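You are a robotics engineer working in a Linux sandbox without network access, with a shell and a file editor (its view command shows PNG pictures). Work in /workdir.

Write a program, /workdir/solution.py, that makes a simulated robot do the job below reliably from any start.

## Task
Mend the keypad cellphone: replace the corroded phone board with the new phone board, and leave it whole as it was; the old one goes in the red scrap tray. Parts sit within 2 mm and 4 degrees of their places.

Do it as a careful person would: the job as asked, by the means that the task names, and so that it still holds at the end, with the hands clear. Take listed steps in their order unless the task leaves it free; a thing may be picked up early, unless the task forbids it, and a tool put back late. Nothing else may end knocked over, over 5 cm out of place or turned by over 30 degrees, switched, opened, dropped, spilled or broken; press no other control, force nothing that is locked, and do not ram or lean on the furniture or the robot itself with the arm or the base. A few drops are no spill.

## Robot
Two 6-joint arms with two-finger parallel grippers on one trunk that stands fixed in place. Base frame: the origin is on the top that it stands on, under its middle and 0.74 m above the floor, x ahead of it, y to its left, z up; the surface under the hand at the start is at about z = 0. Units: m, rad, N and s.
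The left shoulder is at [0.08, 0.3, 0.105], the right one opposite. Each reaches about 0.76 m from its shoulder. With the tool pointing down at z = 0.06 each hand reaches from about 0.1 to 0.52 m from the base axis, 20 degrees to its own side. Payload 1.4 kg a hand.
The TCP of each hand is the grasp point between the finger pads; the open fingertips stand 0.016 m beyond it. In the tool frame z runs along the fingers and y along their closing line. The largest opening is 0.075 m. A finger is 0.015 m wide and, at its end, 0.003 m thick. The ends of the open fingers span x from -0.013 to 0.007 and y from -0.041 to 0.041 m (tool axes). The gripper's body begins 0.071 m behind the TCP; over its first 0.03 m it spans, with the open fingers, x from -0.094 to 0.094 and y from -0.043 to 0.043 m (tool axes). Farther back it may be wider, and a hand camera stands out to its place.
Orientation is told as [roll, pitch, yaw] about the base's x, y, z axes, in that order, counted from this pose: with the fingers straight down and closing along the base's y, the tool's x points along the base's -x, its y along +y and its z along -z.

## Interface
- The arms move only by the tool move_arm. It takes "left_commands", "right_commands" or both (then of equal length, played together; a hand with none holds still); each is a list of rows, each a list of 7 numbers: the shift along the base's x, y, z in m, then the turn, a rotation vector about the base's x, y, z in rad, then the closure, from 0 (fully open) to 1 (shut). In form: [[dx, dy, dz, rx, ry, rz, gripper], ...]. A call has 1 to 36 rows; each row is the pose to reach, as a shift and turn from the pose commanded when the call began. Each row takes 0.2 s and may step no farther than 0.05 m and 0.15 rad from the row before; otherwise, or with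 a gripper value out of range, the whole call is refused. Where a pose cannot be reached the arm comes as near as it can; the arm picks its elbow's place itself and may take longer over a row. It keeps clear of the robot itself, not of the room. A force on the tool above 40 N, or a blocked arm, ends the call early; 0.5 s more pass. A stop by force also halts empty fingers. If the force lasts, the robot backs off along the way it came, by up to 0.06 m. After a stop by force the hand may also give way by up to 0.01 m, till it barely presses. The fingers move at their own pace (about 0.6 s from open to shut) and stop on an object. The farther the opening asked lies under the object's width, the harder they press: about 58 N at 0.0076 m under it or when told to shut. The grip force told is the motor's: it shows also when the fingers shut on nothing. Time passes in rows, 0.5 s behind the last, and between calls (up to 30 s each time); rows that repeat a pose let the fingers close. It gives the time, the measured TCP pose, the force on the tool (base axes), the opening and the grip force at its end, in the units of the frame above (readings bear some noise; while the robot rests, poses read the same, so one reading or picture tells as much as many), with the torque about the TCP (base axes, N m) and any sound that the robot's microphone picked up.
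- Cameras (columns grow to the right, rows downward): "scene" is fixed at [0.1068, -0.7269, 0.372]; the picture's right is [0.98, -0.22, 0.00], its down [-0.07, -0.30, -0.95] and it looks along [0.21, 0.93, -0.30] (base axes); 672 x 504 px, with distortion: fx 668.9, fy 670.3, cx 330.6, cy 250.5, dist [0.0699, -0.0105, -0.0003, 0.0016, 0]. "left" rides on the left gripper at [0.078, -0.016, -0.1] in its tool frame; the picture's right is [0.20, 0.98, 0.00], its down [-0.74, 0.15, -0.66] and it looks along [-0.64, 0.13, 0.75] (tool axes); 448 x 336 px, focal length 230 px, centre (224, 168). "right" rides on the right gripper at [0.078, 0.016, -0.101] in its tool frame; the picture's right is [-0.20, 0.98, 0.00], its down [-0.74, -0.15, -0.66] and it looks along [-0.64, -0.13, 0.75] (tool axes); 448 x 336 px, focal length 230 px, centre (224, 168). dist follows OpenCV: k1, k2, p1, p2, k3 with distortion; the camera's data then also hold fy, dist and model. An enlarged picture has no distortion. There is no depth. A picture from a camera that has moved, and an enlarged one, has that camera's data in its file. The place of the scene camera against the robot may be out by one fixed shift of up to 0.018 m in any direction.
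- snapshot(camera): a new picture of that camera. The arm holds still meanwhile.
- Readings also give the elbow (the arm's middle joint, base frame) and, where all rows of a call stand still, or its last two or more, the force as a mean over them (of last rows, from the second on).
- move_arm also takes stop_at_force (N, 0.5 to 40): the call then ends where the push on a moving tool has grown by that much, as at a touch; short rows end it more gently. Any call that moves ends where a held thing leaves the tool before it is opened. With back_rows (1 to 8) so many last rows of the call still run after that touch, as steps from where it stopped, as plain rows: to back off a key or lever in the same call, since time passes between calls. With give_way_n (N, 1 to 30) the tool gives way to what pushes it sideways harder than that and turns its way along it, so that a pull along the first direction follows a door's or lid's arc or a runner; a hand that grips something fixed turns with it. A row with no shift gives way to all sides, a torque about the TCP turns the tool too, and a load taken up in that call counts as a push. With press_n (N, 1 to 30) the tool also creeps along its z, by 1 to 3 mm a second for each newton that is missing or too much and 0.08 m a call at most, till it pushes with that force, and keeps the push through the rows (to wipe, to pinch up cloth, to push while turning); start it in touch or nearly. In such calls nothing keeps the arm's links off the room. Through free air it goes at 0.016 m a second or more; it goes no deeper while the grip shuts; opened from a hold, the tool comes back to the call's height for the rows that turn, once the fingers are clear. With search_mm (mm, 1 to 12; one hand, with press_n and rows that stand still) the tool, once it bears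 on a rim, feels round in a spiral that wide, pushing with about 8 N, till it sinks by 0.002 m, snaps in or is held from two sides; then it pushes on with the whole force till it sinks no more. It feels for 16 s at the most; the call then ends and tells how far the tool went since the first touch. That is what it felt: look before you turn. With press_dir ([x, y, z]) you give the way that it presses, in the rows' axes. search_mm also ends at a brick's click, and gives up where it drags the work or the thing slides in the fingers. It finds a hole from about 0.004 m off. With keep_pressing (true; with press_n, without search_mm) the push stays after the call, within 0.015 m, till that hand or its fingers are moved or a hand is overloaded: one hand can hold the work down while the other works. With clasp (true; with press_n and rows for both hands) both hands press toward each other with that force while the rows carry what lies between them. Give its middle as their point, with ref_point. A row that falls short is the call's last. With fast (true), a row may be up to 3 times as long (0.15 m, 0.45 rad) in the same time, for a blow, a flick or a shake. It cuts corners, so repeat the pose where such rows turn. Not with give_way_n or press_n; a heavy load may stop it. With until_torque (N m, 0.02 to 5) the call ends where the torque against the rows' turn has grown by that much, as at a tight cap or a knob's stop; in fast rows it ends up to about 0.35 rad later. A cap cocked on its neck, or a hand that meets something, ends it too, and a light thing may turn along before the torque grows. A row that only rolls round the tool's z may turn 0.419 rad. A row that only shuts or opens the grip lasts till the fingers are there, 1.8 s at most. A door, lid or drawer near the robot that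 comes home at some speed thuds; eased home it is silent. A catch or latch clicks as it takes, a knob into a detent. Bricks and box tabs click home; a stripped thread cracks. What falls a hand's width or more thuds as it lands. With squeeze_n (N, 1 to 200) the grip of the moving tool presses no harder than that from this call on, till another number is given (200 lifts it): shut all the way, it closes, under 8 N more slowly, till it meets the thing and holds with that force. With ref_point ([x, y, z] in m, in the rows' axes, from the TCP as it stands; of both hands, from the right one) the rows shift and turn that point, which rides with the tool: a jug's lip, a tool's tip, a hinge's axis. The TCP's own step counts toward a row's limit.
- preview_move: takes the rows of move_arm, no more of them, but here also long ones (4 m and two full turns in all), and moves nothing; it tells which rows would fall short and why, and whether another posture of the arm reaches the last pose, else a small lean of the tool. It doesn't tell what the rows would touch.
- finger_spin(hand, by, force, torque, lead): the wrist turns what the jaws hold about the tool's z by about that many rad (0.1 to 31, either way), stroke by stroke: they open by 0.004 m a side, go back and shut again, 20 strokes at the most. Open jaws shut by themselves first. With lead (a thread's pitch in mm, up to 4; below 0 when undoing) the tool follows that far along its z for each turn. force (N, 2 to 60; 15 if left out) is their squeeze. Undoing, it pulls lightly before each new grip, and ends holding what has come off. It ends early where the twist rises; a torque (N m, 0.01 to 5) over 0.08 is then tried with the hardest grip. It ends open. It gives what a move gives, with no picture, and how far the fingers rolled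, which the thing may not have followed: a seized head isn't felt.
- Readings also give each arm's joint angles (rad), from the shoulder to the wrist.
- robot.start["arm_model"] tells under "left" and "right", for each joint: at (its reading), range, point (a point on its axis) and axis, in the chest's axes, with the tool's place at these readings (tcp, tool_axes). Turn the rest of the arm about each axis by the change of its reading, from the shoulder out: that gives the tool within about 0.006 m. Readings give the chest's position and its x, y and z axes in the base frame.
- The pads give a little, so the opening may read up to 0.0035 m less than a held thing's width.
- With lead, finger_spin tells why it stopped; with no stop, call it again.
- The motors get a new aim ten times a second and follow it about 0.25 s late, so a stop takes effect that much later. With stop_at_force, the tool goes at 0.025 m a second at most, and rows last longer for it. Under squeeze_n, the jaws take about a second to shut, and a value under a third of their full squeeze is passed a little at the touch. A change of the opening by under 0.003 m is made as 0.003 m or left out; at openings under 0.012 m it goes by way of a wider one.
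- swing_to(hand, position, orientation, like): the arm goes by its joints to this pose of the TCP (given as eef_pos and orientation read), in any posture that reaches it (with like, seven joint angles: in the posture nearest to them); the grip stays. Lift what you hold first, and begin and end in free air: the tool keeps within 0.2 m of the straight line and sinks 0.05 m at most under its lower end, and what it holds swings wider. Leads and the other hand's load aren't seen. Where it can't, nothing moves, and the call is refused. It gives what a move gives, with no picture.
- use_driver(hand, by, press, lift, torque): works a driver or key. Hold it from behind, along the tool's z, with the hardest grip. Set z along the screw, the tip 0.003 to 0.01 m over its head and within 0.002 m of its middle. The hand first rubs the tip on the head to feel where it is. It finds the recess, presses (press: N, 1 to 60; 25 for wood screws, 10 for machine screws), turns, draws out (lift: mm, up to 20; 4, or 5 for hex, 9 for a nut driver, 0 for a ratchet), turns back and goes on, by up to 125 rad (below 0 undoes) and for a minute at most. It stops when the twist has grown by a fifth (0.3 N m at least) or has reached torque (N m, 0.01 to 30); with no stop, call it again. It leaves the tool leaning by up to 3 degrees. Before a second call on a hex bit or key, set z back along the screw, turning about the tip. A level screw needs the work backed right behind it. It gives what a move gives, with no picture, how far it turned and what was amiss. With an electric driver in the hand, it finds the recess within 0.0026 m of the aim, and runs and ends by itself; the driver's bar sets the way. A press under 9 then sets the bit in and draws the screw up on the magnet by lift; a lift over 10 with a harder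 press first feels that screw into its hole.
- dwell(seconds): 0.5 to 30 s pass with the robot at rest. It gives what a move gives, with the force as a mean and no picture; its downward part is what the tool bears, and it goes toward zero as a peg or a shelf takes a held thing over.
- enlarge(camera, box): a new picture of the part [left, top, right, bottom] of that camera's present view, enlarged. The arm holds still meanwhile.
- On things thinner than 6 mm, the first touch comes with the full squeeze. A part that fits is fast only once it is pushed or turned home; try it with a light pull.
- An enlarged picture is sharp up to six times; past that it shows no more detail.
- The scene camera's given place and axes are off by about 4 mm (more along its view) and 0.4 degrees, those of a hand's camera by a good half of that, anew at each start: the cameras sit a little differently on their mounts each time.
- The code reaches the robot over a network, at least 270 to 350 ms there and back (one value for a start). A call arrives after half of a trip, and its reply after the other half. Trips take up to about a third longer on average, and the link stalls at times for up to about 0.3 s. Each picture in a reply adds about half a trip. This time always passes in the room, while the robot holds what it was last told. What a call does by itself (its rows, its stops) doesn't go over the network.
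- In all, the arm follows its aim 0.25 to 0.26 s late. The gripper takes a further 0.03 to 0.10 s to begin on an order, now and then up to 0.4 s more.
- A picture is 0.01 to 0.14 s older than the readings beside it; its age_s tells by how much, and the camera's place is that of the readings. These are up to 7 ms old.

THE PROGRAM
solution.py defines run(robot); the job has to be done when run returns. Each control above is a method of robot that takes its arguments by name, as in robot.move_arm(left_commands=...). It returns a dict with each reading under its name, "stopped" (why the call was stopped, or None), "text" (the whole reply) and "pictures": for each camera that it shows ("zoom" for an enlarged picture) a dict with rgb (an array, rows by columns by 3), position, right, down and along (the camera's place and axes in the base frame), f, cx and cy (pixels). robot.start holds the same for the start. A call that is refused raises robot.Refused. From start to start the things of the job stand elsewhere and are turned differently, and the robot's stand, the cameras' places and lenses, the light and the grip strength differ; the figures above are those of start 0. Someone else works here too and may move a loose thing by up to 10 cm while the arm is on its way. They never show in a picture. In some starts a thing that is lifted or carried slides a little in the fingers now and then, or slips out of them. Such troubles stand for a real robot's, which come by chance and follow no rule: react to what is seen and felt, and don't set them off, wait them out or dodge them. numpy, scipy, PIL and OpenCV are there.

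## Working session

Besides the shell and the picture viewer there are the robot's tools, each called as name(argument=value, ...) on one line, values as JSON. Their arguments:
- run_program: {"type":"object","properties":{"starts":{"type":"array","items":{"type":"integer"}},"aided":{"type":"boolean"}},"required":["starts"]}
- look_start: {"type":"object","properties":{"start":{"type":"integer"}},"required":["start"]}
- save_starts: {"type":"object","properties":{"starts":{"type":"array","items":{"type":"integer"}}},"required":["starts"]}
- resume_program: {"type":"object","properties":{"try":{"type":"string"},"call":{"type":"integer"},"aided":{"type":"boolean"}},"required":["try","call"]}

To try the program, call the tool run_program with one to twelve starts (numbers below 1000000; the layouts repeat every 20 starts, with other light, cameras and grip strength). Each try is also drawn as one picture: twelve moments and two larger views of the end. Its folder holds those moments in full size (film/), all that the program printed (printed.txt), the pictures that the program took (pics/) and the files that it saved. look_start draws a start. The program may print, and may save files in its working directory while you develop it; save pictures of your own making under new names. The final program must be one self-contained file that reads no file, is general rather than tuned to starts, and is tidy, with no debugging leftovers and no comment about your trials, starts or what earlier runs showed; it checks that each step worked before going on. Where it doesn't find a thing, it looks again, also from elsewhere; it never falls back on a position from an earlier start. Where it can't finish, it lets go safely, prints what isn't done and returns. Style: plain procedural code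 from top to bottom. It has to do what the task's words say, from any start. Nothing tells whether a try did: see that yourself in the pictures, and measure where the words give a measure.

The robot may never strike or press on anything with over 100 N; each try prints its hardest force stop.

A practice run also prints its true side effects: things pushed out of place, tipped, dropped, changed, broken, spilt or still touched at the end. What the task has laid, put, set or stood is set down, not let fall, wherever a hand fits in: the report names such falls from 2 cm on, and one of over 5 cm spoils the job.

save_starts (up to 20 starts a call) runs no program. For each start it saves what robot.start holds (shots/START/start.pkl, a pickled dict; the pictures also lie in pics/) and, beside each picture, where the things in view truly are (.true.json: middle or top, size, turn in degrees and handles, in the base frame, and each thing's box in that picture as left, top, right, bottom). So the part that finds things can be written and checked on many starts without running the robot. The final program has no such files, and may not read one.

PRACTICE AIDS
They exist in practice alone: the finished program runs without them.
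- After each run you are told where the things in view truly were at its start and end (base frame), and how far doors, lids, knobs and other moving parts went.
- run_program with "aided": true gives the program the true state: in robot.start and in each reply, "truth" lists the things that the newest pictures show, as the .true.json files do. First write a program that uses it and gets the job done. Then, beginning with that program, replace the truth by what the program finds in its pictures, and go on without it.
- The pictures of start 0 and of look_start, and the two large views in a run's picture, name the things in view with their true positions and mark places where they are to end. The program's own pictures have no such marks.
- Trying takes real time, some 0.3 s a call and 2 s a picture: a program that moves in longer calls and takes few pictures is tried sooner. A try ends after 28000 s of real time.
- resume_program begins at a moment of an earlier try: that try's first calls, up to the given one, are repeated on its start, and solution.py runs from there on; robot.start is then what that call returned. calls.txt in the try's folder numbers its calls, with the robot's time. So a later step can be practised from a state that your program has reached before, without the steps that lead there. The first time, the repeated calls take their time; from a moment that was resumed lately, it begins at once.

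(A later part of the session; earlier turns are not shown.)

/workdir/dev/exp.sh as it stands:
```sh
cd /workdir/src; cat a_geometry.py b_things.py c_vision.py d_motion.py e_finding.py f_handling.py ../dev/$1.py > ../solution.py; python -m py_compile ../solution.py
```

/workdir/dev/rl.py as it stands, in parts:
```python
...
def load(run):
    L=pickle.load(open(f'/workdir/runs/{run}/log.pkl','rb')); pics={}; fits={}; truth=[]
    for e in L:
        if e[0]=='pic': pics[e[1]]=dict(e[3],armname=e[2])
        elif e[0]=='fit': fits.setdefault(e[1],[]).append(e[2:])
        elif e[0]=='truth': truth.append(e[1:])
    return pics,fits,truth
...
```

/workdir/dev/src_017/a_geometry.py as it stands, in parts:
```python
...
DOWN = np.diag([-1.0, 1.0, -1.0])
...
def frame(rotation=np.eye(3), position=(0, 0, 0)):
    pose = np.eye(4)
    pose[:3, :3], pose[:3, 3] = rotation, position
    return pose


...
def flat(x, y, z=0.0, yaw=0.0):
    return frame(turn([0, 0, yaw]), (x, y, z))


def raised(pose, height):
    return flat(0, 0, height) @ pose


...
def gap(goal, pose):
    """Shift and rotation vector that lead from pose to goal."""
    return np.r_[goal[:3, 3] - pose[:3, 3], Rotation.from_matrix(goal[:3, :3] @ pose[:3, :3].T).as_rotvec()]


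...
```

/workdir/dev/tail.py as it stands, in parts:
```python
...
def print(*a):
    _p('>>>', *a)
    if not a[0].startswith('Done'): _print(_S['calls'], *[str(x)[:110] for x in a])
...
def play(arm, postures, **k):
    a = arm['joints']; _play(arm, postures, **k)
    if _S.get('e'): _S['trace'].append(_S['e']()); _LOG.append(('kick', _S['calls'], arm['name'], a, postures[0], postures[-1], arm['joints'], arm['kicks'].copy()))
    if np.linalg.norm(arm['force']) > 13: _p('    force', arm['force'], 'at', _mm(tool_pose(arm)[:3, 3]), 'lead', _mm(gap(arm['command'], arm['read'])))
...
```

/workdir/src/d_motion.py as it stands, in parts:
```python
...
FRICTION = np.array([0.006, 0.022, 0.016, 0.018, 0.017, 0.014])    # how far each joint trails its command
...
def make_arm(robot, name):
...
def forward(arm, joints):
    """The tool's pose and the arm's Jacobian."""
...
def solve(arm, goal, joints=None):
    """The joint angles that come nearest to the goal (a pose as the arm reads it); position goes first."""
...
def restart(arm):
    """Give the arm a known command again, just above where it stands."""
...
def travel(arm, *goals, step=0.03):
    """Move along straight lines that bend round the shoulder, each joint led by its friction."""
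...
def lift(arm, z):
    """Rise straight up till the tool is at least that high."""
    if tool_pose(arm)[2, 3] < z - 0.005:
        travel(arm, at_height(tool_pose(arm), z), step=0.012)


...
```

```bash
cd /workdir; cat > dev/k3.py <<'E'
import pickle,sys,numpy as np
np.set_printoptions(precision=1, suppress=True, linewidth=220)
f=lambda v:' '.join('%6.1f'%(1000*x) if abs(x)>5e-5 else '     .' for x in v)
L=pickle.load(open(f'/workdir/runs/{sys.argv[1]}/log.pkl','rb')); q0=L[2][4]
for tag,t,q,rows,b,W,J in L:
    if tag in('rest','stair'): print(tag,'%.1f'%t,'cmd',f(rows[-1]-q0),'| lag',f(rows[-1]-b),'| moved',f(b-q),'| tau',(J.T@W).round(2).tolist())
    else: print(tag,'%.1f'%t,f(rows[0]-q),'| moved',f(b-q))
E
python dev/k3.py 020_start30
```

```text
rest 9.3 cmd    4.3   -2.1   -1.0   -7.5    2.8   -7.0 | lag    4.2   -2.2   -1.2   -7.7    2.9   -7.0 | moved   -1.1      .      .      .   -0.3    0.1 | tau [0.26, -0.02, 0.25, 0.34, -0.16, 0.13]
rest 10.5 cmd    4.3   -2.1   -1.0   -7.5    2.8   -7.0 | lag    4.2   -2.2   -1.2   -7.7    2.9   -7.0 | moved      .      .      .      .      .      . | tau [0.49, 0.18, 0.07, -0.06, -0.2, 0.05]
rest 11.7 cmd    4.3   -2.1   -1.0   -7.5    2.8   -7.0 | lag    4.3   -2.1   -1.0   -7.5    2.8   -7.0 | moved   -0.1   -0.1   -0.2   -0.1    0.1      . | tau [-0.03, 0.55, 0.39, 0.09, -0.06, 0.05]
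stair 13.0 cmd      .      .      .      .      .      . | lag   -0.1    0.2   -0.8   -1.1      .   -0.1 | moved    0.1   -0.2    0.8    1.1      .    0.1 | tau [-0.07, 0.42, 0.6, 0.44, 0.01, 0.05]
stair 14.3 cmd    2.0   -4.0    4.0   -4.0    4.0    4.0 | lag    1.3   -3.8    3.7   -4.6    4.3    3.9 | moved    0.7      .   -0.4   -0.5   -0.2      . | tau [0.22, 0.2, 0.18, 0.07, -0.15, 0.07]
stair 15.5 cmd    4.0   -8.0    8.0   -8.0    8.0    8.0 | lag    1.1   -8.8    3.0   -9.4    7.4    6.0 | moved    2.2    1.0    4.7    0.9    0.9    1.9 | tau [0.13, -1.42, -2.56, -2.12, 0.14, -0.36]
stair 16.8 cmd    6.0  -12.0   12.0  -12.0   12.0   12.0 | lag    1.8  -12.8    6.9  -13.6   11.1   10.0 | moved    1.2      .    0.1    0.2    0.3      . | tau [0.24, -0.7, -1.46, -1.26, -0.0, -0.25]
stair 18.1 cmd    8.0  -16.0   16.0  -16.0   16.0   16.0 | lag    3.6  -17.2   -3.4   -7.6   13.2   14.0 | moved    0.2    0.4   14.3  -10.0    1.9      . | tau [0.31, -1.6, -3.06, -2.57, 0.08, -0.39]
stair 19.4 cmd   10.0  -20.0   20.0  -20.0   20.0   20.0 | lag    4.6  -21.5    2.1   -7.5   15.2    7.8 | moved    1.1    0.3   -1.5   -4.2    2.0   10.2 | tau [0.07, -1.59, -3.2, -2.78, 0.13, -0.47]
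stair 20.6 cmd   12.0  -24.0   24.0  -24.0   24.0   24.0 | lag    6.4  -24.4    4.2  -10.8   19.3   11.9 | moved    0.2   -1.1    2.0   -0.7   -0.1   -0.1 | tau [-0.39, 0.03, -0.88, -1.09, 0.08, -0.26]
stair 22.0 cmd   14.0  -28.0   28.0  -28.0   28.0   28.0 | lag    8.5  -28.9   10.0  -14.6   23.3   13.9 | moved   -0.1    0.5   -1.9   -0.2      .    2.0 | tau [0.15, -1.11, -2.71, -2.51, 0.05, -0.44]
stair 23.3 cmd   16.0  -32.0   32.0  -32.0   32.0   32.0 | lag    7.7  -32.6   10.5  -17.2   16.8   13.0 | moved    2.7   -0.3    3.6   -1.3   10.5    4.9 | tau [0.08, -0.8, -2.11, -2.0, 0.07, -0.37]
stair 24.6 cmd   18.0  -36.0   36.0  -36.0   36.0   36.0 | lag    8.8  -36.5   14.7  -17.1   19.1   13.0 | moved    0.9   -0.2   -0.2   -4.1    1.7    4.1 | tau [0.09, -1.07, -2.89, -2.76, 0.1, -0.45]
stair 25.8 cmd   20.0  -40.0   40.0  -40.0   40.0   40.0 | lag   10.7  -40.3   17.6  -18.3   23.2   13.9 | moved    0.2   -0.2    1.1   -2.8      .    3.0 | tau [-0.03, -1.63, -3.52, -3.11, 0.21, -0.51]
stair 27.1 cmd   22.0  -44.0   44.0  -44.0   44.0   44.0 | lag    7.8  -38.9   14.2  -19.1   17.1   12.9 | moved    4.8   -5.4    7.4   -3.3   10.1    5.1 | tau [-0.04, -1.03, -2.88, -2.75, 0.14, -0.46]
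stair 28.4 cmd   24.0  -48.0   48.0  -48.0   48.0   48.0 | lag    8.0  -29.8    5.3  -12.3   17.1   12.9 | moved    1.8  -13.1   13.0  -10.7    4.0    3.9 | tau [0.34, -1.36, -3.26, -2.96, 0.06, -0.48]
stair 29.7 cmd   26.0  -52.0   52.0  -52.0   52.0   52.0 | lag    9.9  -33.5    8.8  -13.9   21.1   17.0 | moved    0.1   -0.3    0.5   -2.4      .   -0.1 | tau [-0.45, -0.23, -1.7, -1.89, 0.25, -0.36]
stair 31.0 cmd   28.0  -56.0   56.0  -56.0   56.0   56.0 | lag   10.7  -36.9   13.0  -18.1   21.7   18.0 | moved    1.2   -0.6   -0.2    0.2    3.3    3.0 | tau [-0.1, -1.12, -2.62, -2.35, 0.14, -0.4]
stair 32.4 cmd   30.0  -60.0   60.0  -60.0   60.0   60.0 | lag   11.1  -40.5   17.1  -22.2   21.9   16.0 | moved    1.6   -0.4   -0.1    0.1    3.8    6.1 | tau [-0.29, -0.72, -2.05, -1.96, 0.18, -0.38]
stair 33.6 cmd   32.0  -64.0   64.0  -64.0   64.0   64.0 | lag   12.1  -33.0   10.1  -15.9   23.3   17.0 | moved    1.0  -11.6   11.0  -10.3    2.6    3.0 | tau [0.16, -1.3, -3.18, -2.9, 0.13, -0.43]
stair 34.9 cmd   34.0  -68.0   68.0  -68.0   68.0   68.0 | lag   12.3  -36.4   14.6  -17.7   25.2   17.0 | moved    1.8   -0.6   -0.5   -2.1    2.1    4.0 | tau [0.23, -1.08, -3.11, -2.97, 0.05, -0.51]
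stair 36.2 cmd   34.0  -68.0   68.0  -68.0   68.0   68.0 | lag   11.6  -36.0   13.9  -17.4   24.8   17.1 | moved    0.6   -0.4    0.7   -0.3    0.4   -0.1 | tau [0.36, -1.46, -3.34, -2.97, 0.06, -0.46]
stair 37.6 cmd   32.0  -64.0   64.0  -64.0   64.0   64.0 | lag    9.1  -31.7    9.8  -13.8   21.0   12.0 | moved    0.5   -0.3    0.1    0.3   -0.2    1.1 | tau [-0.21, -0.88, -2.36, -2.21, 0.15, -0.37]
stair 38.9 cmd   30.0  -60.0   60.0  -60.0   60.0   60.0 | lag    6.8  -27.2    4.3   -9.5   15.1    8.0 | moved    0.3   -0.5    1.5   -0.3    1.9      . | tau [-0.27, -0.01, -0.92, -1.1, 0.07, -0.23]
stair 40.2 cmd   28.0  -56.0   56.0  -56.0   56.0   56.0 | lag    5.1  -22.6   -1.7   -5.7   11.1    4.0 | moved   -0.2   -0.6    1.9    0.2      .      . | tau [-0.15, 1.33, 1.18, 0.46, -0.13, 0.03]
stair 41.4 cmd   26.0  -52.0   52.0  -52.0   52.0   52.0 | lag    2.8  -18.0   -5.8   -0.3    7.2   -0.1 | moved    0.2   -0.6    0.2   -1.3   -0.1    0.1 | tau [-0.42, 0.12, -0.16, -0.28, 0.1, -0.09]
stair 42.8 cmd   24.0  -48.0   48.0  -48.0   48.0   48.0 | lag    2.4  -13.5    2.4   -0.4    5.3   -3.1 | moved   -1.6   -0.4  -12.2    4.0   -2.1   -1.0 | tau [-0.46, 1.73, 2.19, 1.38, -0.06, 0.15]
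stair 44.1 cmd   22.0  -44.0   44.0  -44.0   44.0   44.0 | lag    0.7  -10.2    0.3    4.1    1.2   -7.0 | moved   -0.3    0.7   -2.0   -0.4    0.1   -0.1 | tau [0.04, 0.6, 0.15, -0.26, -0.08, 0.03]
stair 45.4 cmd   20.0  -40.0   40.0  -40.0   40.0   40.0 | lag    0.5   -5.1   -4.9    8.2   -0.8  -11.0 | moved   -1.8   -1.1    1.2   -0.1   -2.0      . | tau [0.06, 0.71, 0.73, 0.34, -0.1, 0.09]
stair 46.6 cmd   18.0  -36.0   36.0  -36.0   36.0   36.0 | lag   -2.2   -1.2   -8.8   12.4   -5.3  -14.9 | moved    0.7    0.1   -0.1   -0.2    0.5   -0.1 | tau [-0.18, 0.5, 0.84, 0.65, -0.05, 0.15]
stair 47.9 cmd   16.0  -32.0   32.0  -32.0   32.0   32.0 | lag   -2.2    3.6   -6.5    8.6   -8.3  -12.0 | moved   -2.0   -0.8   -6.2    7.8   -1.1   -6.9 | tau [-0.53, 1.55, 2.66, 2.1, -0.0, 0.32]
stair 49.2 cmd   14.0  -28.0   28.0  -28.0   28.0   28.0 | lag   -3.5    7.1   -8.9   11.8  -12.2  -14.1 | moved   -0.7    0.5   -1.7    0.7   -0.1   -1.9 | tau [-0.66, 0.98, 1.83, 1.5, 0.1, 0.24]
stair 50.5 cmd   12.0  -24.0   24.0  -24.0   24.0   24.0 | lag   -5.5   11.4   -7.5    9.8  -16.1   -9.0 | moved    0.1   -0.3   -5.3    6.1   -0.1   -9.1 | tau [-0.77, 2.16, 3.38, 2.54, 0.03, 0.38]
stair 51.9 cmd   10.0  -20.0   20.0  -20.0   20.0   20.0 | lag   -6.6   15.4  -11.3   11.0  -17.7  -11.0 | moved   -0.9      .   -0.2    2.7   -2.4   -2.0 | tau [-0.45, 1.61, 3.02, 2.51, -0.01, 0.41]
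stair 53.1 cmd    8.0  -16.0   16.0  -16.0   16.0   16.0 | lag   -8.1   18.6  -13.6   14.5  -19.9  -14.1 | moved   -0.5    0.8   -1.7    0.5   -1.8   -1.0 | tau [-0.02, 1.29, 2.47, 2.08, -0.12, 0.4]
stair 54.4 cmd    6.0  -12.0   12.0  -12.0   12.0   12.0 | lag  -10.0   17.7      .    4.5  -22.0  -16.1 | moved   -0.1    5.0  -17.6   14.0   -1.9   -2.0 | tau [-0.17, 1.59, 3.28, 2.88, -0.13, 0.47]
stair 55.7 cmd    4.0   -8.0    8.0   -8.0    8.0    8.0 | lag   -7.1   21.2   -2.6    8.1  -18.0  -15.1 | moved   -4.9    0.4   -1.4    0.4   -8.1   -4.9 | tau [0.44, 0.51, 1.56, 1.56, -0.15, 0.29]
stair 57.1 cmd    2.0   -4.0    4.0   -4.0    4.0    4.0 | lag   -7.9   21.5   -9.0    9.1  -19.6  -15.2 | moved   -1.2    3.7    2.4    3.0   -2.4   -3.9 | tau [0.36, 1.48, 3.08, 2.7, -0.3, 0.5]
stair 58.3 cmd      .      .      .      .      .      . | lag   -9.1   25.6  -12.5   13.7  -21.9  -17.1 | moved   -0.8   -0.1   -0.5   -0.6   -1.7   -2.1 | tau [0.35, 1.11, 2.14, 1.83, -0.22, 0.34]
stair 59.6 cmd   -2.0    4.0   -4.0    4.0   -4.0   -4.0 | lag   -9.1   17.3   -4.9    7.6  -18.9  -17.9 | moved   -2.0   12.2  -11.6   10.1   -7.0   -3.1 | tau [0.42, 0.35, 1.29, 1.32, -0.14, 0.28]
stair 60.9 cmd   -4.0    8.0   -8.0    8.0   -8.0   -8.0 | lag   -9.4   22.0  -10.3    9.4  -20.8  -18.2 | moved   -1.7   -0.7    1.4    2.2   -2.2   -3.7 | tau [0.08, 0.85, 2.32, 2.27, -0.12, 0.4]
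stair 62.2 cmd   -6.0   12.0  -12.0   12.0  -12.0  -12.0 | lag   -8.9   26.1  -15.1   12.8  -16.7  -17.1 | moved   -2.5   -0.1    0.8    0.6   -8.1   -5.1 | tau [0.1, 1.61, 2.9, 2.4, -0.18, 0.4]
stair 63.5 cmd   -8.0   16.0  -16.0   16.0  -16.0  -16.0 | lag   -9.5   29.6  -18.1   17.9  -19.1  -18.1 | moved   -1.4    0.5   -1.0   -1.1   -1.5   -3.0 | tau [0.22, 0.12, 1.05, 1.2, -0.07, 0.25]
stair 64.8 cmd  -10.0   20.0  -20.0   20.0  -20.0  -20.0 | lag  -10.4   28.9  -22.9   16.2  -22.9  -16.0 | moved   -1.1    4.7    0.8    5.7   -0.3   -6.1 | tau [-0.03, 2.13, 3.6, 2.89, -0.21, 0.47]
stair 66.2 cmd  -12.0   24.0  -24.0   24.0  -24.0  -24.0 | lag   -7.0   29.2  -24.4   16.4  -18.0  -13.1 | moved   -5.4    3.8   -2.5    3.8   -8.9   -6.9 | tau [-0.25, 1.54, 3.47, 3.18, -0.08, 0.51]
stair 67.5 cmd  -14.0   28.0  -28.0   28.0  -28.0  -28.0 | lag   -8.6   28.4  -25.0   17.4  -21.1  -16.2 | moved   -0.4    4.8   -3.3    3.0   -0.9   -0.9 | tau [-0.23, 2.03, 3.54, 2.91, -0.1, 0.42]
stair 68.8 cmd  -16.0   32.0  -32.0   32.0  -32.0  -32.0 | lag   -6.8   25.2  -16.6   15.0  -17.7  -13.2 | moved   -3.8    7.1  -12.4    6.4   -7.4   -7.0 | tau [0.06, 0.9, 2.19, 2.07, -0.08, 0.37]
stair 70.1 cmd  -18.0   36.0  -36.0   36.0  -36.0  -36.0 | lag   -8.1   29.3  -20.6   19.0  -19.9  -17.1 | moved   -0.7   -0.1   -0.1      .   -1.7      . | tau [0.13, 0.77, 1.95, 1.86, -0.09, 0.34]
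stair 71.3 cmd  -20.0   40.0  -40.0   40.0  -40.0  -40.0 | lag   -9.2   25.1  -17.3   13.3  -17.2  -16.9 | moved   -0.9    8.2   -7.3    9.7   -6.7   -4.2 | tau [-0.44, 1.19, 2.4, 2.12, 0.1, 0.3]
stair 72.7 cmd  -22.0   44.0  -44.0   44.0  -44.0  -44.0 | lag   -8.6   23.2  -11.0    8.8  -18.8  -13.1 | moved   -2.6    5.9  -10.3    8.5   -2.5   -7.8 | tau [0.18, 1.92, 3.59, 3.12, -0.24, 0.49]
stair 73.9 cmd  -24.0   48.0  -48.0   48.0  -48.0  -48.0 | lag  -10.3   25.8  -12.0   13.6  -22.8  -17.1 | moved   -0.3    1.4   -3.0   -0.8      .      . | tau [0.21, -0.08, 0.76, 1.02, -0.02, 0.21]
stair 75.2 cmd  -26.0   52.0  -52.0   52.0  -52.0  -52.0 | lag   -7.5   30.7  -17.5   17.6  -17.8  -14.1 | moved   -4.8   -0.9    1.5    0.1   -9.0   -7.0 | tau [-0.31, 1.26, 2.4, 2.1, 0.06, 0.35]
stair 76.5 cmd  -28.0   56.0  -56.0   56.0  -56.0  -56.0 | lag   -9.6   20.4  -13.5   16.1  -21.8  -15.9 | moved    0.1   14.4   -7.9    5.5      .   -2.2 | tau [-0.04, 1.98, 3.41, 2.86, -0.16, 0.5]
stair 77.8 cmd  -30.0   60.0  -60.0   60.0  -60.0  -60.0 | lag  -10.1   21.3   -7.2   20.5  -18.6  -16.1 | moved   -1.5    3.0  -10.3   -0.4   -7.2   -3.8 | tau [0.4, 2.02, 3.42, 2.82, -0.33, 0.5]
stair 79.2 cmd  -32.0   64.0  -64.0   64.0  -64.0  -64.0 | lag  -10.6   24.9  -10.0   25.1  -22.1  -19.0 | moved   -1.4    0.4   -1.2   -0.6   -0.5   -1.2 | tau [0.07, -0.22, 0.77, 1.14, 0.01, 0.23]
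stair 80.5 cmd  -34.0   68.0  -68.0   68.0  -68.0  -68.0 | lag   -8.5   25.6  -16.5   29.9  -18.8  -15.9 | moved   -4.2    3.4    2.5   -0.9   -7.3   -7.1 | tau [0.03, 2.0, 3.51, 2.97, -0.18, 0.54]
stair 81.7 cmd  -34.0   68.0  -68.0   68.0  -68.0  -68.0 | lag   -8.3   24.9  -15.4   29.3  -18.8  -16.0 | moved   -0.2    0.7   -1.2    0.6      .    0.1 | tau [-0.08, 1.85, 3.49, 3.05, -0.09, 0.53]
stair 83.1 cmd  -32.0   64.0  -64.0   64.0  -64.0  -64.0 | lag   -6.1   20.4   -9.5   25.3  -15.0  -12.0 | moved   -0.2    0.5   -1.8      .    0.1      . | tau [0.48, 0.88, 1.54, 1.27, -0.19, 0.29]
stair 84.4 cmd  -30.0   60.0  -60.0   60.0  -60.0  -60.0 | lag   -4.5   15.3   -3.6   20.1  -10.8   -7.9 | moved    0.4    1.1   -2.0    1.2   -0.2   -0.1 | tau [0.12, 0.65, 1.51, 1.42, -0.1, 0.2]
stair 85.6 cmd  -28.0   56.0  -56.0   56.0  -56.0  -56.0 | lag   -2.3   11.0    1.6   15.8   -7.9   -4.2 | moved   -0.3    0.3   -1.2    0.4    1.1    0.3 | tau [0.22, -1.1, -1.11, -0.64, 0.04, -0.05]
stair 86.9 cmd  -26.0   52.0  -52.0   52.0  -52.0  -52.0 | lag   -0.2    7.5    3.8   11.1   -2.9      . | moved   -0.1   -0.5    1.8    0.6   -1.0   -0.2 | tau [0.07, 0.48, 0.85, 0.69, -0.01, 0.11]
stair 88.2 cmd  -24.0   48.0  -48.0   48.0  -48.0  -48.0 | lag   -0.3    1.3   -1.6    8.0    0.1    3.1 | moved    2.2    2.2    9.5   -0.9    1.0    0.9 | tau [0.14, -1.41, -2.3, -1.92, 0.13, -0.3]
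stair 89.5 cmd  -22.0   44.0  -44.0   44.0  -44.0  -44.0 | lag    1.1   -2.4    1.8    3.0    4.0    7.0 | moved    0.6   -0.3    0.6    1.0    0.1    0.1 | tau [-0.14, -0.7, -1.01, -0.78, 0.1, -0.15]
stair 90.8 cmd  -20.0   40.0  -40.0   40.0  -40.0  -40.0 | lag    0.8   -6.9    4.5   -0.3    4.2   10.8 | moved    2.3    0.5    1.3   -0.7    3.8    0.2 | tau [0.03, -1.73, -2.49, -1.89, 0.15, -0.34]
stair 92.1 cmd  -18.0   36.0  -36.0   36.0  -36.0  -36.0 | lag    2.5  -10.0    6.4   -4.4    8.2   15.0 | moved    0.4   -0.9    2.1    0.2      .   -0.2 | tau [-0.09, -0.3, -0.34, -0.21, 0.06, -0.14]
stair 93.4 cmd  -16.0   32.0  -32.0   32.0  -32.0  -32.0 | lag    4.4  -14.6    8.5   -8.0   12.2   19.1 | moved      .    0.6    2.0   -0.5      .   -0.1 | tau [0.09, -1.47, -2.43, -1.99, 0.11, -0.35]
stair 94.7 cmd  -14.0   28.0  -28.0   28.0  -28.0  -28.0 | lag    5.6  -18.6    7.2  -11.1   14.5   11.9 | moved    0.8      .    5.3   -0.9    1.7   11.2 | tau [-0.19, -1.05, -2.16, -1.93, 0.14, -0.36]
stair 96.0 cmd  -12.0   24.0  -24.0   24.0  -24.0  -24.0 | lag    7.4  -22.5   10.7  -11.8   17.8   13.9 | moved    0.2   -0.2    0.5   -3.3    0.7    2.0 | tau [-0.08, -1.29, -2.73, -2.5, 0.14, -0.43]
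stair 97.3 cmd  -10.0   20.0  -20.0   20.0  -20.0  -20.0 | lag    5.4  -26.1   11.6  -15.5   15.3   10.9 | moved    4.0   -0.3    3.1   -0.4    6.6    7.0 | tau [-0.26, -0.7, -1.8, -1.75, 0.17, -0.33]
stair 98.6 cmd   -8.0   16.0  -16.0   16.0  -16.0  -16.0 | lag    6.9  -31.2    8.1  -13.0   19.5   13.8 | moved    0.5    1.1    7.5   -6.5   -0.2    1.1 | tau [-0.02, -1.3, -3.04, -2.87, 0.12, -0.48]
stair 99.9 cmd   -6.0   12.0  -12.0   12.0  -12.0  -12.0 | lag    8.7  -34.8   11.7  -17.0   23.6   15.8 | moved    0.2   -0.4    0.4      .   -0.1    2.0 | tau [-0.21, -1.1, -2.38, -2.18, 0.19, -0.38]
stair 101.2 cmd   -4.0    8.0   -8.0    8.0   -8.0   -8.0 | lag    6.3  -38.8   17.0  -16.5   18.9   13.1 | moved    4.4      .   -1.2   -4.6    8.7    6.7 | tau [0.28, -1.44, -3.12, -2.84, -0.01, -0.47]
stair 102.5 cmd   -2.0    4.0   -4.0    4.0   -4.0   -4.0 | lag    8.5  -39.7   14.1  -14.1   22.8   15.0 | moved   -0.1   -3.1    6.9   -6.3    0.1    2.1 | tau [0.07, -1.69, -3.44, -3.06, 0.16, -0.53]
stair 103.8 cmd      .      .      .      .      .      . | lag    8.3  -40.7   13.7  -13.8   18.3   16.0 | moved    2.2   -3.0    4.3   -4.3    8.5    3.1 | tau [-0.0, -1.44, -3.18, -2.94, 0.15, -0.49]
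stair 105.1 cmd    2.0   -4.0    4.0   -4.0    4.0    4.0 | lag    9.0  -44.4   18.0  -17.8   22.0   16.0 | moved    1.3   -0.3   -0.2      .    0.3    3.9 | tau [0.46, -1.11, -2.94, -2.87, -0.01, -0.48]
stair 106.4 cmd    4.0   -8.0    8.0   -8.0    8.0    8.0 | lag    6.6  -47.9   22.1  -21.9   17.2   13.0 | moved    4.5   -0.5   -0.2    0.2    8.9    7.0 | tau [0.16, -1.27, -2.95, -2.75, 0.07, -0.45]
stair 107.7 cmd    6.0  -12.0   12.0  -12.0   12.0   12.0 | lag    7.4  -35.1    6.7  -14.3   19.2   15.9 | moved    1.1  -16.8   19.4  -11.6    1.9    1.1 | tau [-0.37, -0.68, -2.2, -2.22, 0.2, -0.45]
stair 109.0 cmd    8.0  -16.0   16.0  -16.0   16.0   16.0 | lag    9.3  -38.6   10.7  -18.6   23.3   19.9 | moved    0.2   -0.5      .    0.3      .      . | tau [-0.14, -0.39, -1.62, -1.7, 0.09, -0.36]
stair 110.2 cmd   10.0  -20.0   20.0  -20.0   20.0   20.0 | lag    7.1  -36.3    5.5  -10.4   17.4    9.9 | moved    4.1   -6.4    9.2  -12.3    9.9   14.0 | tau [0.14, -0.97, -2.75, -2.66, 0.06, -0.48]
stair 111.6 cmd   12.0  -24.0   24.0  -24.0   24.0   24.0 | lag    8.7  -39.4    8.4  -13.8   20.8   12.1 | moved    0.4   -0.9    1.2   -0.6    0.5    1.8 | tau [0.61, 0.13, -1.16, -1.5, -0.24, -0.27]
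stair 112.8 cmd   14.0  -28.0   28.0  -28.0   28.0   28.0 | lag    6.1  -35.9   12.5  -13.0   15.4   10.9 | moved    4.7   -7.5   -0.1   -4.8    9.4    5.1 | tau [0.32, -1.63, -3.53, -3.15, 0.08, -0.47]
pulse 114.4      .   25.0      .      .      .      . | moved   -1.1   -0.4    6.7   -2.1   -2.6   -0.1
after 115.5    1.1    0.4   -6.7    2.1    2.6    0.1 | moved    0.1    0.2   -0.7    0.3   -0.1      .
pulse 116.9      .  -25.0      .      .      .      . | moved    0.3      .    0.2   -1.7   -0.1    0.1
after 118.0   -0.3      .   -0.2    1.7    0.1   -0.1 | moved   -0.1    0.1    0.2    0.1      .      .
pulse 119.5      .   35.0      .      .      .      . | moved   -2.0   -0.7    2.1    1.4    0.1   -1.1
after 120.6    2.0    0.7   -2.1   -1.4   -0.1    1.1 | moved    0.1    0.4   -1.2    0.7   -0.1    0.1
pulse 122.2      .  -35.0      .      .      .      . | moved   -0.3   -0.1   -0.7   -1.6    0.1    1.0
after 123.2    0.3    0.1    0.7    1.6   -0.1   -1.0 | moved   -0.1   -0.1    0.1    0.2      .      .
pulse 124.8      .   45.0      .      .      .      . | moved    0.8    1.3   -0.2    1.0   -0.2   -0.1
after 125.9   -0.8   -1.3    0.2   -1.0    0.2    0.1 | moved    0.1    0.4   -0.6    0.2   -0.1      .
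pulse 127.3      .  -45.0      .      .      .      . | moved   -0.4   -0.5    0.9    0.2    0.2      .
after 128.4    0.4    0.5   -0.9   -0.2   -0.2      . | moved   -0.2    0.1   -0.1   -0.2    0.1      .
pulse 129.9      .   55.0      .      .      .      . | moved    0.5   11.7   -1.0   -1.2   -0.3   -0.1
after 131.0   -0.5  -11.7    1.0    1.2    0.3    0.1 | moved    0.1    0.4   -1.2    0.7   -0.1    0.1
pulse 132.4      .  -55.0      .      .      .      . | moved    1.9    0.3    0.7   -0.4    0.2   -0.1
after 133.6   -1.9   -0.3   -0.7    0.4   -0.2    0.1 | moved    0.1    0.1   -0.1   -0.2      .      .
pulse 135.1      .   65.0      .      .      .      . | moved   -2.5    8.3    8.9    0.3    0.1   -1.0
after 136.2    2.5   -8.3   -8.9   -0.3   -0.1    1.0 | moved      .      .      .      .      .      .
pulse 137.6      .  -65.0      .      .      .      . | moved   -3.2  -17.3   12.3   -1.9   -1.8      .
after 138.7    3.2   17.3  -12.3    1.9    1.8      . | moved   -0.1    0.1    0.2    0.1      .      .
pulse 140.3      .      .   20.0      .      .      . | moved      .    0.5   -2.0    1.7      .      .
after 141.4      .   -0.5    2.0   -1.7      .      . | moved   -0.3      .      .      .    0.1      .
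pulse 142.9      .      .  -20.0      .      .      . | moved    0.2   -0.4    0.3    0.6   -0.1    0.1
after 144.0   -0.2    0.4   -0.3   -0.6    0.1   -0.1 | moved      .    0.2    0.1   -0.1      .      .
pulse 145.5      .      .   27.0      .      .      . | moved   -0.2   -0.2   12.2    0.3    0.1      .
after 146.6    0.2    0.2  -12.2   -0.3   -0.1      . | moved      .      .      .      .      .      .
pulse 148.1      .      .  -27.0      .      .      . | moved    1.0    0.2    0.2    0.1    0.4   -0.1
after 149.3   -1.0   -0.2   -0.2   -0.1   -0.4    0.1 | moved      .      .      .      .      .      .
pulse 150.8      .      .   34.0      .      .      . | moved    0.4    0.1    4.9    1.8   -0.2      .
after 151.9   -0.4   -0.1   -4.9   -1.8    0.2      . | moved      .   -0.1   -0.3   -0.3      .      .
pulse 153.4      .      .  -34.0      .      .      . | moved    0.9    0.7   -8.0   -0.5   -0.4      .
after 154.4   -0.9   -0.7    8.0    0.5    0.4      . | moved   -0.1   -0.1    0.1    0.2      .      .
pulse 155.9      .      .   41.0      .      .      . | moved    0.3    0.3   -0.2   -0.5   -0.1      .
after 157.0   -0.3   -0.3    0.2    0.5    0.1      . | moved      .      .      .      .      .      .
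pulse 158.6      .      .  -41.0      .      .      . | moved    0.7   -0.1   -8.7   -1.6    0.1      .
after 159.6   -0.7    0.1    8.7    1.6   -0.1      . | moved   -0.1   -0.1    0.1    0.2      .      .
pulse 161.1      .      .   48.0      .      .      . | moved   -0.4   -0.3   15.4   -0.5   -0.2      .
after 162.2    0.4    0.3  -15.4    0.5    0.2      . | moved    0.1    0.1   -0.1   -0.2      .      .
pulse 163.8      .      .  -48.0      .      .      . | moved   -1.2    0.1   -1.0   -0.8    0.4    0.1
after 164.9    1.2   -0.1    1.0    0.8   -0.4   -0.1 | moved   -0.1    0.1    0.2    0.1      .      .
pulse 166.4      .      .      .   30.0      .      . | moved    0.4    0.3   -0.7    2.9   -0.1   -0.1
after 167.5   -0.4   -0.3    0.7   -2.9    0.1    0.1 | moved      .      .      .      .      .      .
pulse 169.0      .      .      .  -30.0      .      . | moved    0.2   -0.2    0.6   -1.1   -0.1    0.1
after 170.1   -0.2    0.2   -0.6    1.1    0.1   -0.1 | moved      .      .      .      .      .      .
pulse 171.7      .      .      .   40.0      .      . | moved    2.2   -1.1    0.8    6.4   -0.3      .
after 172.8   -2.2    1.1   -0.8   -6.4    0.3      . | moved   -0.1      .   -0.1   -0.1      .    1.0
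pulse 174.3      .      .      .  -40.0      .      . | moved    1.1    2.0   -3.3   -1.2    0.3      .
after 175.4   -1.1   -2.0    3.3    1.2   -0.3      . | moved    0.1   -0.4    0.7   -0.9   -0.1    0.1
```

```bash
cd /workdir; cat > dev/k4.py <<'E'
import pickle,sys,numpy as np
np.set_printoptions(precision=1, suppress=True, linewidth=220)
f=lambda v:' '.join('%6.1f'%(1000*x) if abs(x)>5e-5 else '     .' for x in v)
for run in sys.argv[1:]:
    L=pickle.load(open(f'/workdir/runs/{run}/log.pkl','rb')); q0=L[2][4]
    S=[e for e in L if e[0]=='stair']; lag=np.array([e[3][-1]-e[4] for e in S])
    print(run); print(' fwd mean',f(lag[11:18].mean(0)),' max',f(np.abs(lag[5:18]).max(0))); print(' bwd mean',f(lag[36:53].mean(0)),' max',f(np.abs(lag[33:53]).max(0))); print(' fwd mean',f(lag[70:].mean(0)),' max',f(np.abs(lag[66:]).max(0)))
    for tag,t,q,rows,b,W,J in L:
        if tag=='pulse':
            j=np.abs(rows[0]-q).argmax(); print(f'  j{j} {1000*(rows[0]-q)[j]:.0f}: {1000*(b-q)[j]:.0f}',end='')
    print()
    # stiffness
    tau=np.array([e[6].T@e[5] for e in S]); print(' K',[(round(np.polyfit(lag[:,j],tau[:,j],1)[0],1)) for j in range(6)])
E
python dev/k4.py 020_start30 020_start22 020_start0
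cat > dev/k5.py <<'E'
import pickle,sys,numpy as np,glob
np.set_printoptions(precision=1, suppress=True, linewidth=220)
for d in sorted(glob.glob('/workdir/runs/019_start*')):
    L=[e for e in pickle.load(open(d+'/log.pkl','rb')) if e[0]=='kick']
    for arm in('left','right'):
        E=[e for e in L if e[2]==arm]
        if len(E)<20: continue
        st=np.array([2*(e[5]-e[3]) for e in E]); g=np.array([e[6]-e[3] for e in E]); on=np.abs(np.array([e[4]-e[3] for e in E]))>1e-4
        print(d[-7:],arm[0],len(E),'rms on',np.array([np.sqrt(((g-st)[on[:,j],j]**2).mean())*1000 if on[:,j].any() else 0 for j in range(6)]),'off',np.array([np.sqrt(((g)[~on[:,j],j]**2).mean())*1000 for j in range(6)]),'n',on.sum(0),'kicks',1000*E[-1][7].ravel())
E
python dev/k5.py
```

```text
020_start30
 fwd mean   10.3  -35.6   11.9  -17.0   21.1   15.8  max   12.3   40.5   17.6   22.2   25.2   18.0
 bwd mean   -8.9   25.5  -15.5   16.3  -19.6  -16.2  max   10.6   30.7   25.0   29.9   22.9   19.0
 fwd mean    7.8  -39.8   12.2  -15.4   19.2   14.2  max    9.3   47.9   22.1   21.9   23.6   19.9
  j1 25: -0  j1 -25: 0  j1 35: -1  j1 -35: -0  j1 45: 1  j1 -45: -0  j1 55: 12  j1 -55: 0  j1 65: 8  j1 -65: -17  j2 20: -2  j2 -20: 0  j2 27: 12  j2 -27: 0  j2 34: 5  j2 -34: -8  j2 41: -0  j2 -41: -9  j2 48: 15  j2 -48: -1  j3 30: 3  j3 -30: -1  j3 40: 6  j3 -40: -1
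 K [np.float64(-0.4), np.float64(36.7), np.float64(-182.4), np.float64(131.9), np.float64(5.4), np.float64(-25.7)]
020_start22
 fwd mean    5.6  -40.1   22.6  -22.1   19.3   13.7  max    8.3   42.3   27.1   26.2   25.6   17.9
 bwd mean   -7.6   25.0  -18.2   13.9  -22.2  -15.8  max   10.3   29.3   25.2   18.4   27.0   21.1
 fwd mean    6.7  -35.7   10.8  -14.3   22.0   15.1  max    8.8   40.5   18.5   19.8   25.0   19.8
  j1 25: 2  j1 -25: -0  j1 35: 1  j1 -35: 0  j1 45: 4  j1 -45: -0  j1 55: 1  j1 -55: 0  j1 65: 21  j1 -65: -0  j2 20: 0  j2 -20: -1  j2 27: 1  j2 -27: -0  j2 34: 15  j2 -34: 0  j2 41: 11  j2 -41: -9  j2 48: 14  j2 -48: -14  j3 30: 2  j3 -30: -1  j3 40: 5  j3 -40: -9
 K [np.float64(-1.1), np.float64(43.2), np.float64(-142.2), np.float64(133.2), np.float64(5.1), np.float64(-25.7)]
020_start0
 fwd mean    7.7  -33.7    5.8  -16.0   19.0   14.9  max    9.4   42.2   25.9   28.0   22.0   20.3
 bwd mean   -7.0   22.8  -12.4   35.8  -16.8  -15.1  max    8.4   30.1   21.2   69.3   20.3   18.7
 fwd mean    8.2  -38.3   13.2  -14.1   17.8   15.1  max   10.9   45.2   25.6   20.1   21.7   19.2
  j1 25: -1  j1 -25: 2  j1 35: -1  j1 -35: 2  j1 45: -0  j1 -45: 1  j1 55: 14  j1 -55: -1  j1 65: 7  j1 -65: -5  j2 20: 8  j2 -20: -0  j2 27: -1  j2 -27: 0  j2 34: 11  j2 -34: -0  j2 41: -1  j2 -41: -8  j2 48: -6  j2 -48: -22  j3 30: -1  j3 -30: -1  j3 40: 3  j3 -40: -4
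 K [np.float64(2.7), np.float64(44.7), np.float64(-147.0), np.float64(57.3), np.float64(7.0), np.float64(-28.2)]
start21 l 121 rms on [2.8 5.  2.3 2.2 2.9 1.7] off [1.2 0.5 0.6 0.8 0.8 0.7] n [ 9 82  6 75 86 68] kicks [15.6 41.7 30.5 29.8 39.3 23.6 12.1 29.4 27.  35.2 32.2 19.8]
start22 l 25 rms on [ 0.   6.5 12.7  4.4  2.4  1.4] off [1.3 1.1 1.3 2.  1.4 0.8] n [ 0 14 16 11 22 10] kicks [15.  53.5 37.1 24.  37.6 22.5 15.  44.1 33.8 28.7 34.9 23. ]
start23 l 111 rms on [1.7 5.6 5.2 2.4 1.5 1.6] off [1.2 0.5 0.5 0.7 0.6 0.6] n [ 2 96  8 65 71 48] kicks [15.6 52.4 26.5 33.6 22.4 26.8 13.3 34.8 25.6 41.7 25.3 23.1]
start25 l 95 rms on [2.2 5.  5.7 2.2 1.7 1.3] off [1.3 0.4 0.5 0.8 0.9 0.8] n [ 6 77  5 57 65 33] kicks [15.  55.  35.8 31.1 32.7 20.1 23.1 27.7 22.  22.  36.1 22.5]
start26 l 144 rms on [0.  5.8 6.2 4.2 1.9 1.7] off [1.1 1.4 4.6 2.8 0.8 0.6] n [  0  99  52  73 107  52] kicks [15.  59.  14.2 27.1 33.9 25.4 15.  40.5 40.8 50.4 35.7 22.7]
start27 l 152 rms on [10.2 25.8 27.5  7.   2.8 24.5] off [ 1.4 25.8 14.1  3.6  1.3  1.1] n [ 48  42 109 145  70 142] kicks [30.9 59.  40.  26.5 33.3 23.3 14.3 29.1 52.  16.9 34.1 44. ]
start29 l 88 rms on [2.  5.3 4.9 2.3 1.7 1.8] off [1.3 0.8 0.5 0.8 0.8 0.9] n [ 5 78  4 52 53 39] kicks [12.3 33.8 24.1 27.6 34.1 23.6 13.7 33.7 28.  28.9 34.  27.3]
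start30 l 138 rms on [ 2.3  6.5 15.9  5.4  2.1  2. ] off [1.4 1.2 7.4 3.4 1.  0.6] n [  1  93  98  68 119  48] kicks [15.  52.6 47.  23.4 37.5 21.6 18.  27.4 26.2 17.9 32.5 21.7]
start31 l 143 rms on [ 6.1 63.3 25.9 50.6 11.2 57.2] off [ 7.8 29.5 44.  52.6  5.4  1. ] n [ 97  77  74 123 121 131] kicks [28.  59.  15.5 58.  41.1 44.  40.  10.2 52.  27.4 54.  22.3]
start33 l 109 rms on [3.  3.9 2.  2.2 1.7 1.8] off [1.4 0.6 0.6 0.8 0.7 0.8] n [ 2 87  4 77 72 52] kicks [19.3 47.5 33.5 37.  22.4 24.1 16.2 28.  27.  39.4 29.7 26.4]
start34 l 94 rms on [ 1.6  3.8 19.6  3.2  1.7  1.7] off [1.4 0.8 0.4 0.8 0.6 0.7] n [ 4 74  4 57 66 45] kicks [19.5 47.4 40.9 35.7 26.2 23.6 14.7 36.  22.  37.2 26.8 25.7]
start36 l 66 rms on [1.9 2.9 1.8 2.6 1.7 1.6] off [1.4 0.5 0.7 0.7 0.8 0.7] n [ 1 51  4 57 56 32] kicks [17.7 44.  34.1 32.2 30.1 24.1 15.  30.2 27.  29.7 26.1 19.8]
```

```bash
cd /workdir; cat > dev/e13.py <<'E'

import pickle
LOG = []
def body(robot):
    arm = make_arm(robot, 'left'); restart(arm)
    for x, y in ((0.375, 0.0), (0.375, 0.09), (0.29, 0.13)):
        G = flat(x, y, 0.062, -np.pi / 2) @ frame(DOWN)
        lift(arm, 0.09); travel(arm, raised(G, 0.03)); travel(arm, G, step=0.008)
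        for up, n in ((0.012, 1), (0.012, 3), (0.007, 2)):
            q0 = solve(arm, G); q1 = solve(arm, raised(G, up))
            q0[[0, 4, 5]] = q1[[0, 4, 5]] = arm['joints'][[0, 4, 5]]
            lead = FRICTION * np.clip((q0 - q1) / 0.006, -1, 1)
            for k in range(7):
                d = np.zeros(6)
                rows = [q1 - lead, q1 - lead, q1 + 0.8 * lead] + [q1 + (q0 - q1) * (i + 1) / n + lead for i in range(n)] + [q0 + lead, q0 + 0.3 * lead]
                play(arm, rows)
                LOG.append((x, y, up, n, q0 - q1, arm['joints'] - q0, gap(arm['read'], forward(arm, q0)[0])))
def run(robot):
    try: body(robot)
    finally: pickle.dump(LOG, open('log.pkl', 'wb'))
E
sh dev/exp.sh e13
```

```text
(no output)
```

run_program(starts=[30,22], aided=true)

```text
start 30: the program ran to its end; ended at 170 s after 73 calls; force stops 0; side effects: none; picture: runs/021_start30/film.png
truly, at the start (base frame, m): new phone board middle [0.192, 0.173, 0.007], turned 102.0 degrees; blue back cover middle [0.375, -0.02, 0.028], turned -90.0 degrees; scrap top [0.444, -0.309, 0.004], turned -97.0 degrees; red scrap tray middle [0.444, -0.309, 0.013], turned -97.0 degrees; leaflet middle [0.56, 0.076, 0.133], turned -102.0 degrees
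truly, at the end (base frame, m): new phone board middle [0.192, 0.173, 0.007], turned 102.0 degrees; blue back cover middle [0.375, -0.02, 0.028], turned -90.0 degrees; scrap top [0.444, -0.309, 0.004], turned -97.0 degrees; red scrap tray middle [0.444, -0.309, 0.013], turned -97.0 degrees; leaflet middle [0.56, 0.076, 0.133], turned -102.0 degrees

start 22: the program ran to its end; ended at 165 s after 73 calls; force stops 0; side effects: none; picture: runs/021_start22/film.png
truly, at the start (base frame, m): new phone board middle [0.318, 0.179, 0.007], turned -8.0 degrees; blue back cover middle [0.375, -0.02, 0.028], turned -90.0 degrees; scrap top [0.388, -0.221, 0.004], turned -99.0 degrees; red scrap tray middle [0.388, -0.221, 0.013], turned -99.0 degrees; leaflet middle [0.608, -0.164, 0.133], turned -93.0 degrees
truly, at the end (base frame, m): new phone board middle [0.318, 0.179, 0.007], turned -8.0 degrees; blue back cover middle [0.375, -0.02, 0.028], turned -90.0 degrees; scrap top [0.388, -0.221, 0.004], turned -99.0 degrees; red scrap tray middle [0.388, -0.221, 0.013], turned -99.0 degrees; leaflet middle [0.608, -0.164, 0.133], turned -93.0 degrees
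```

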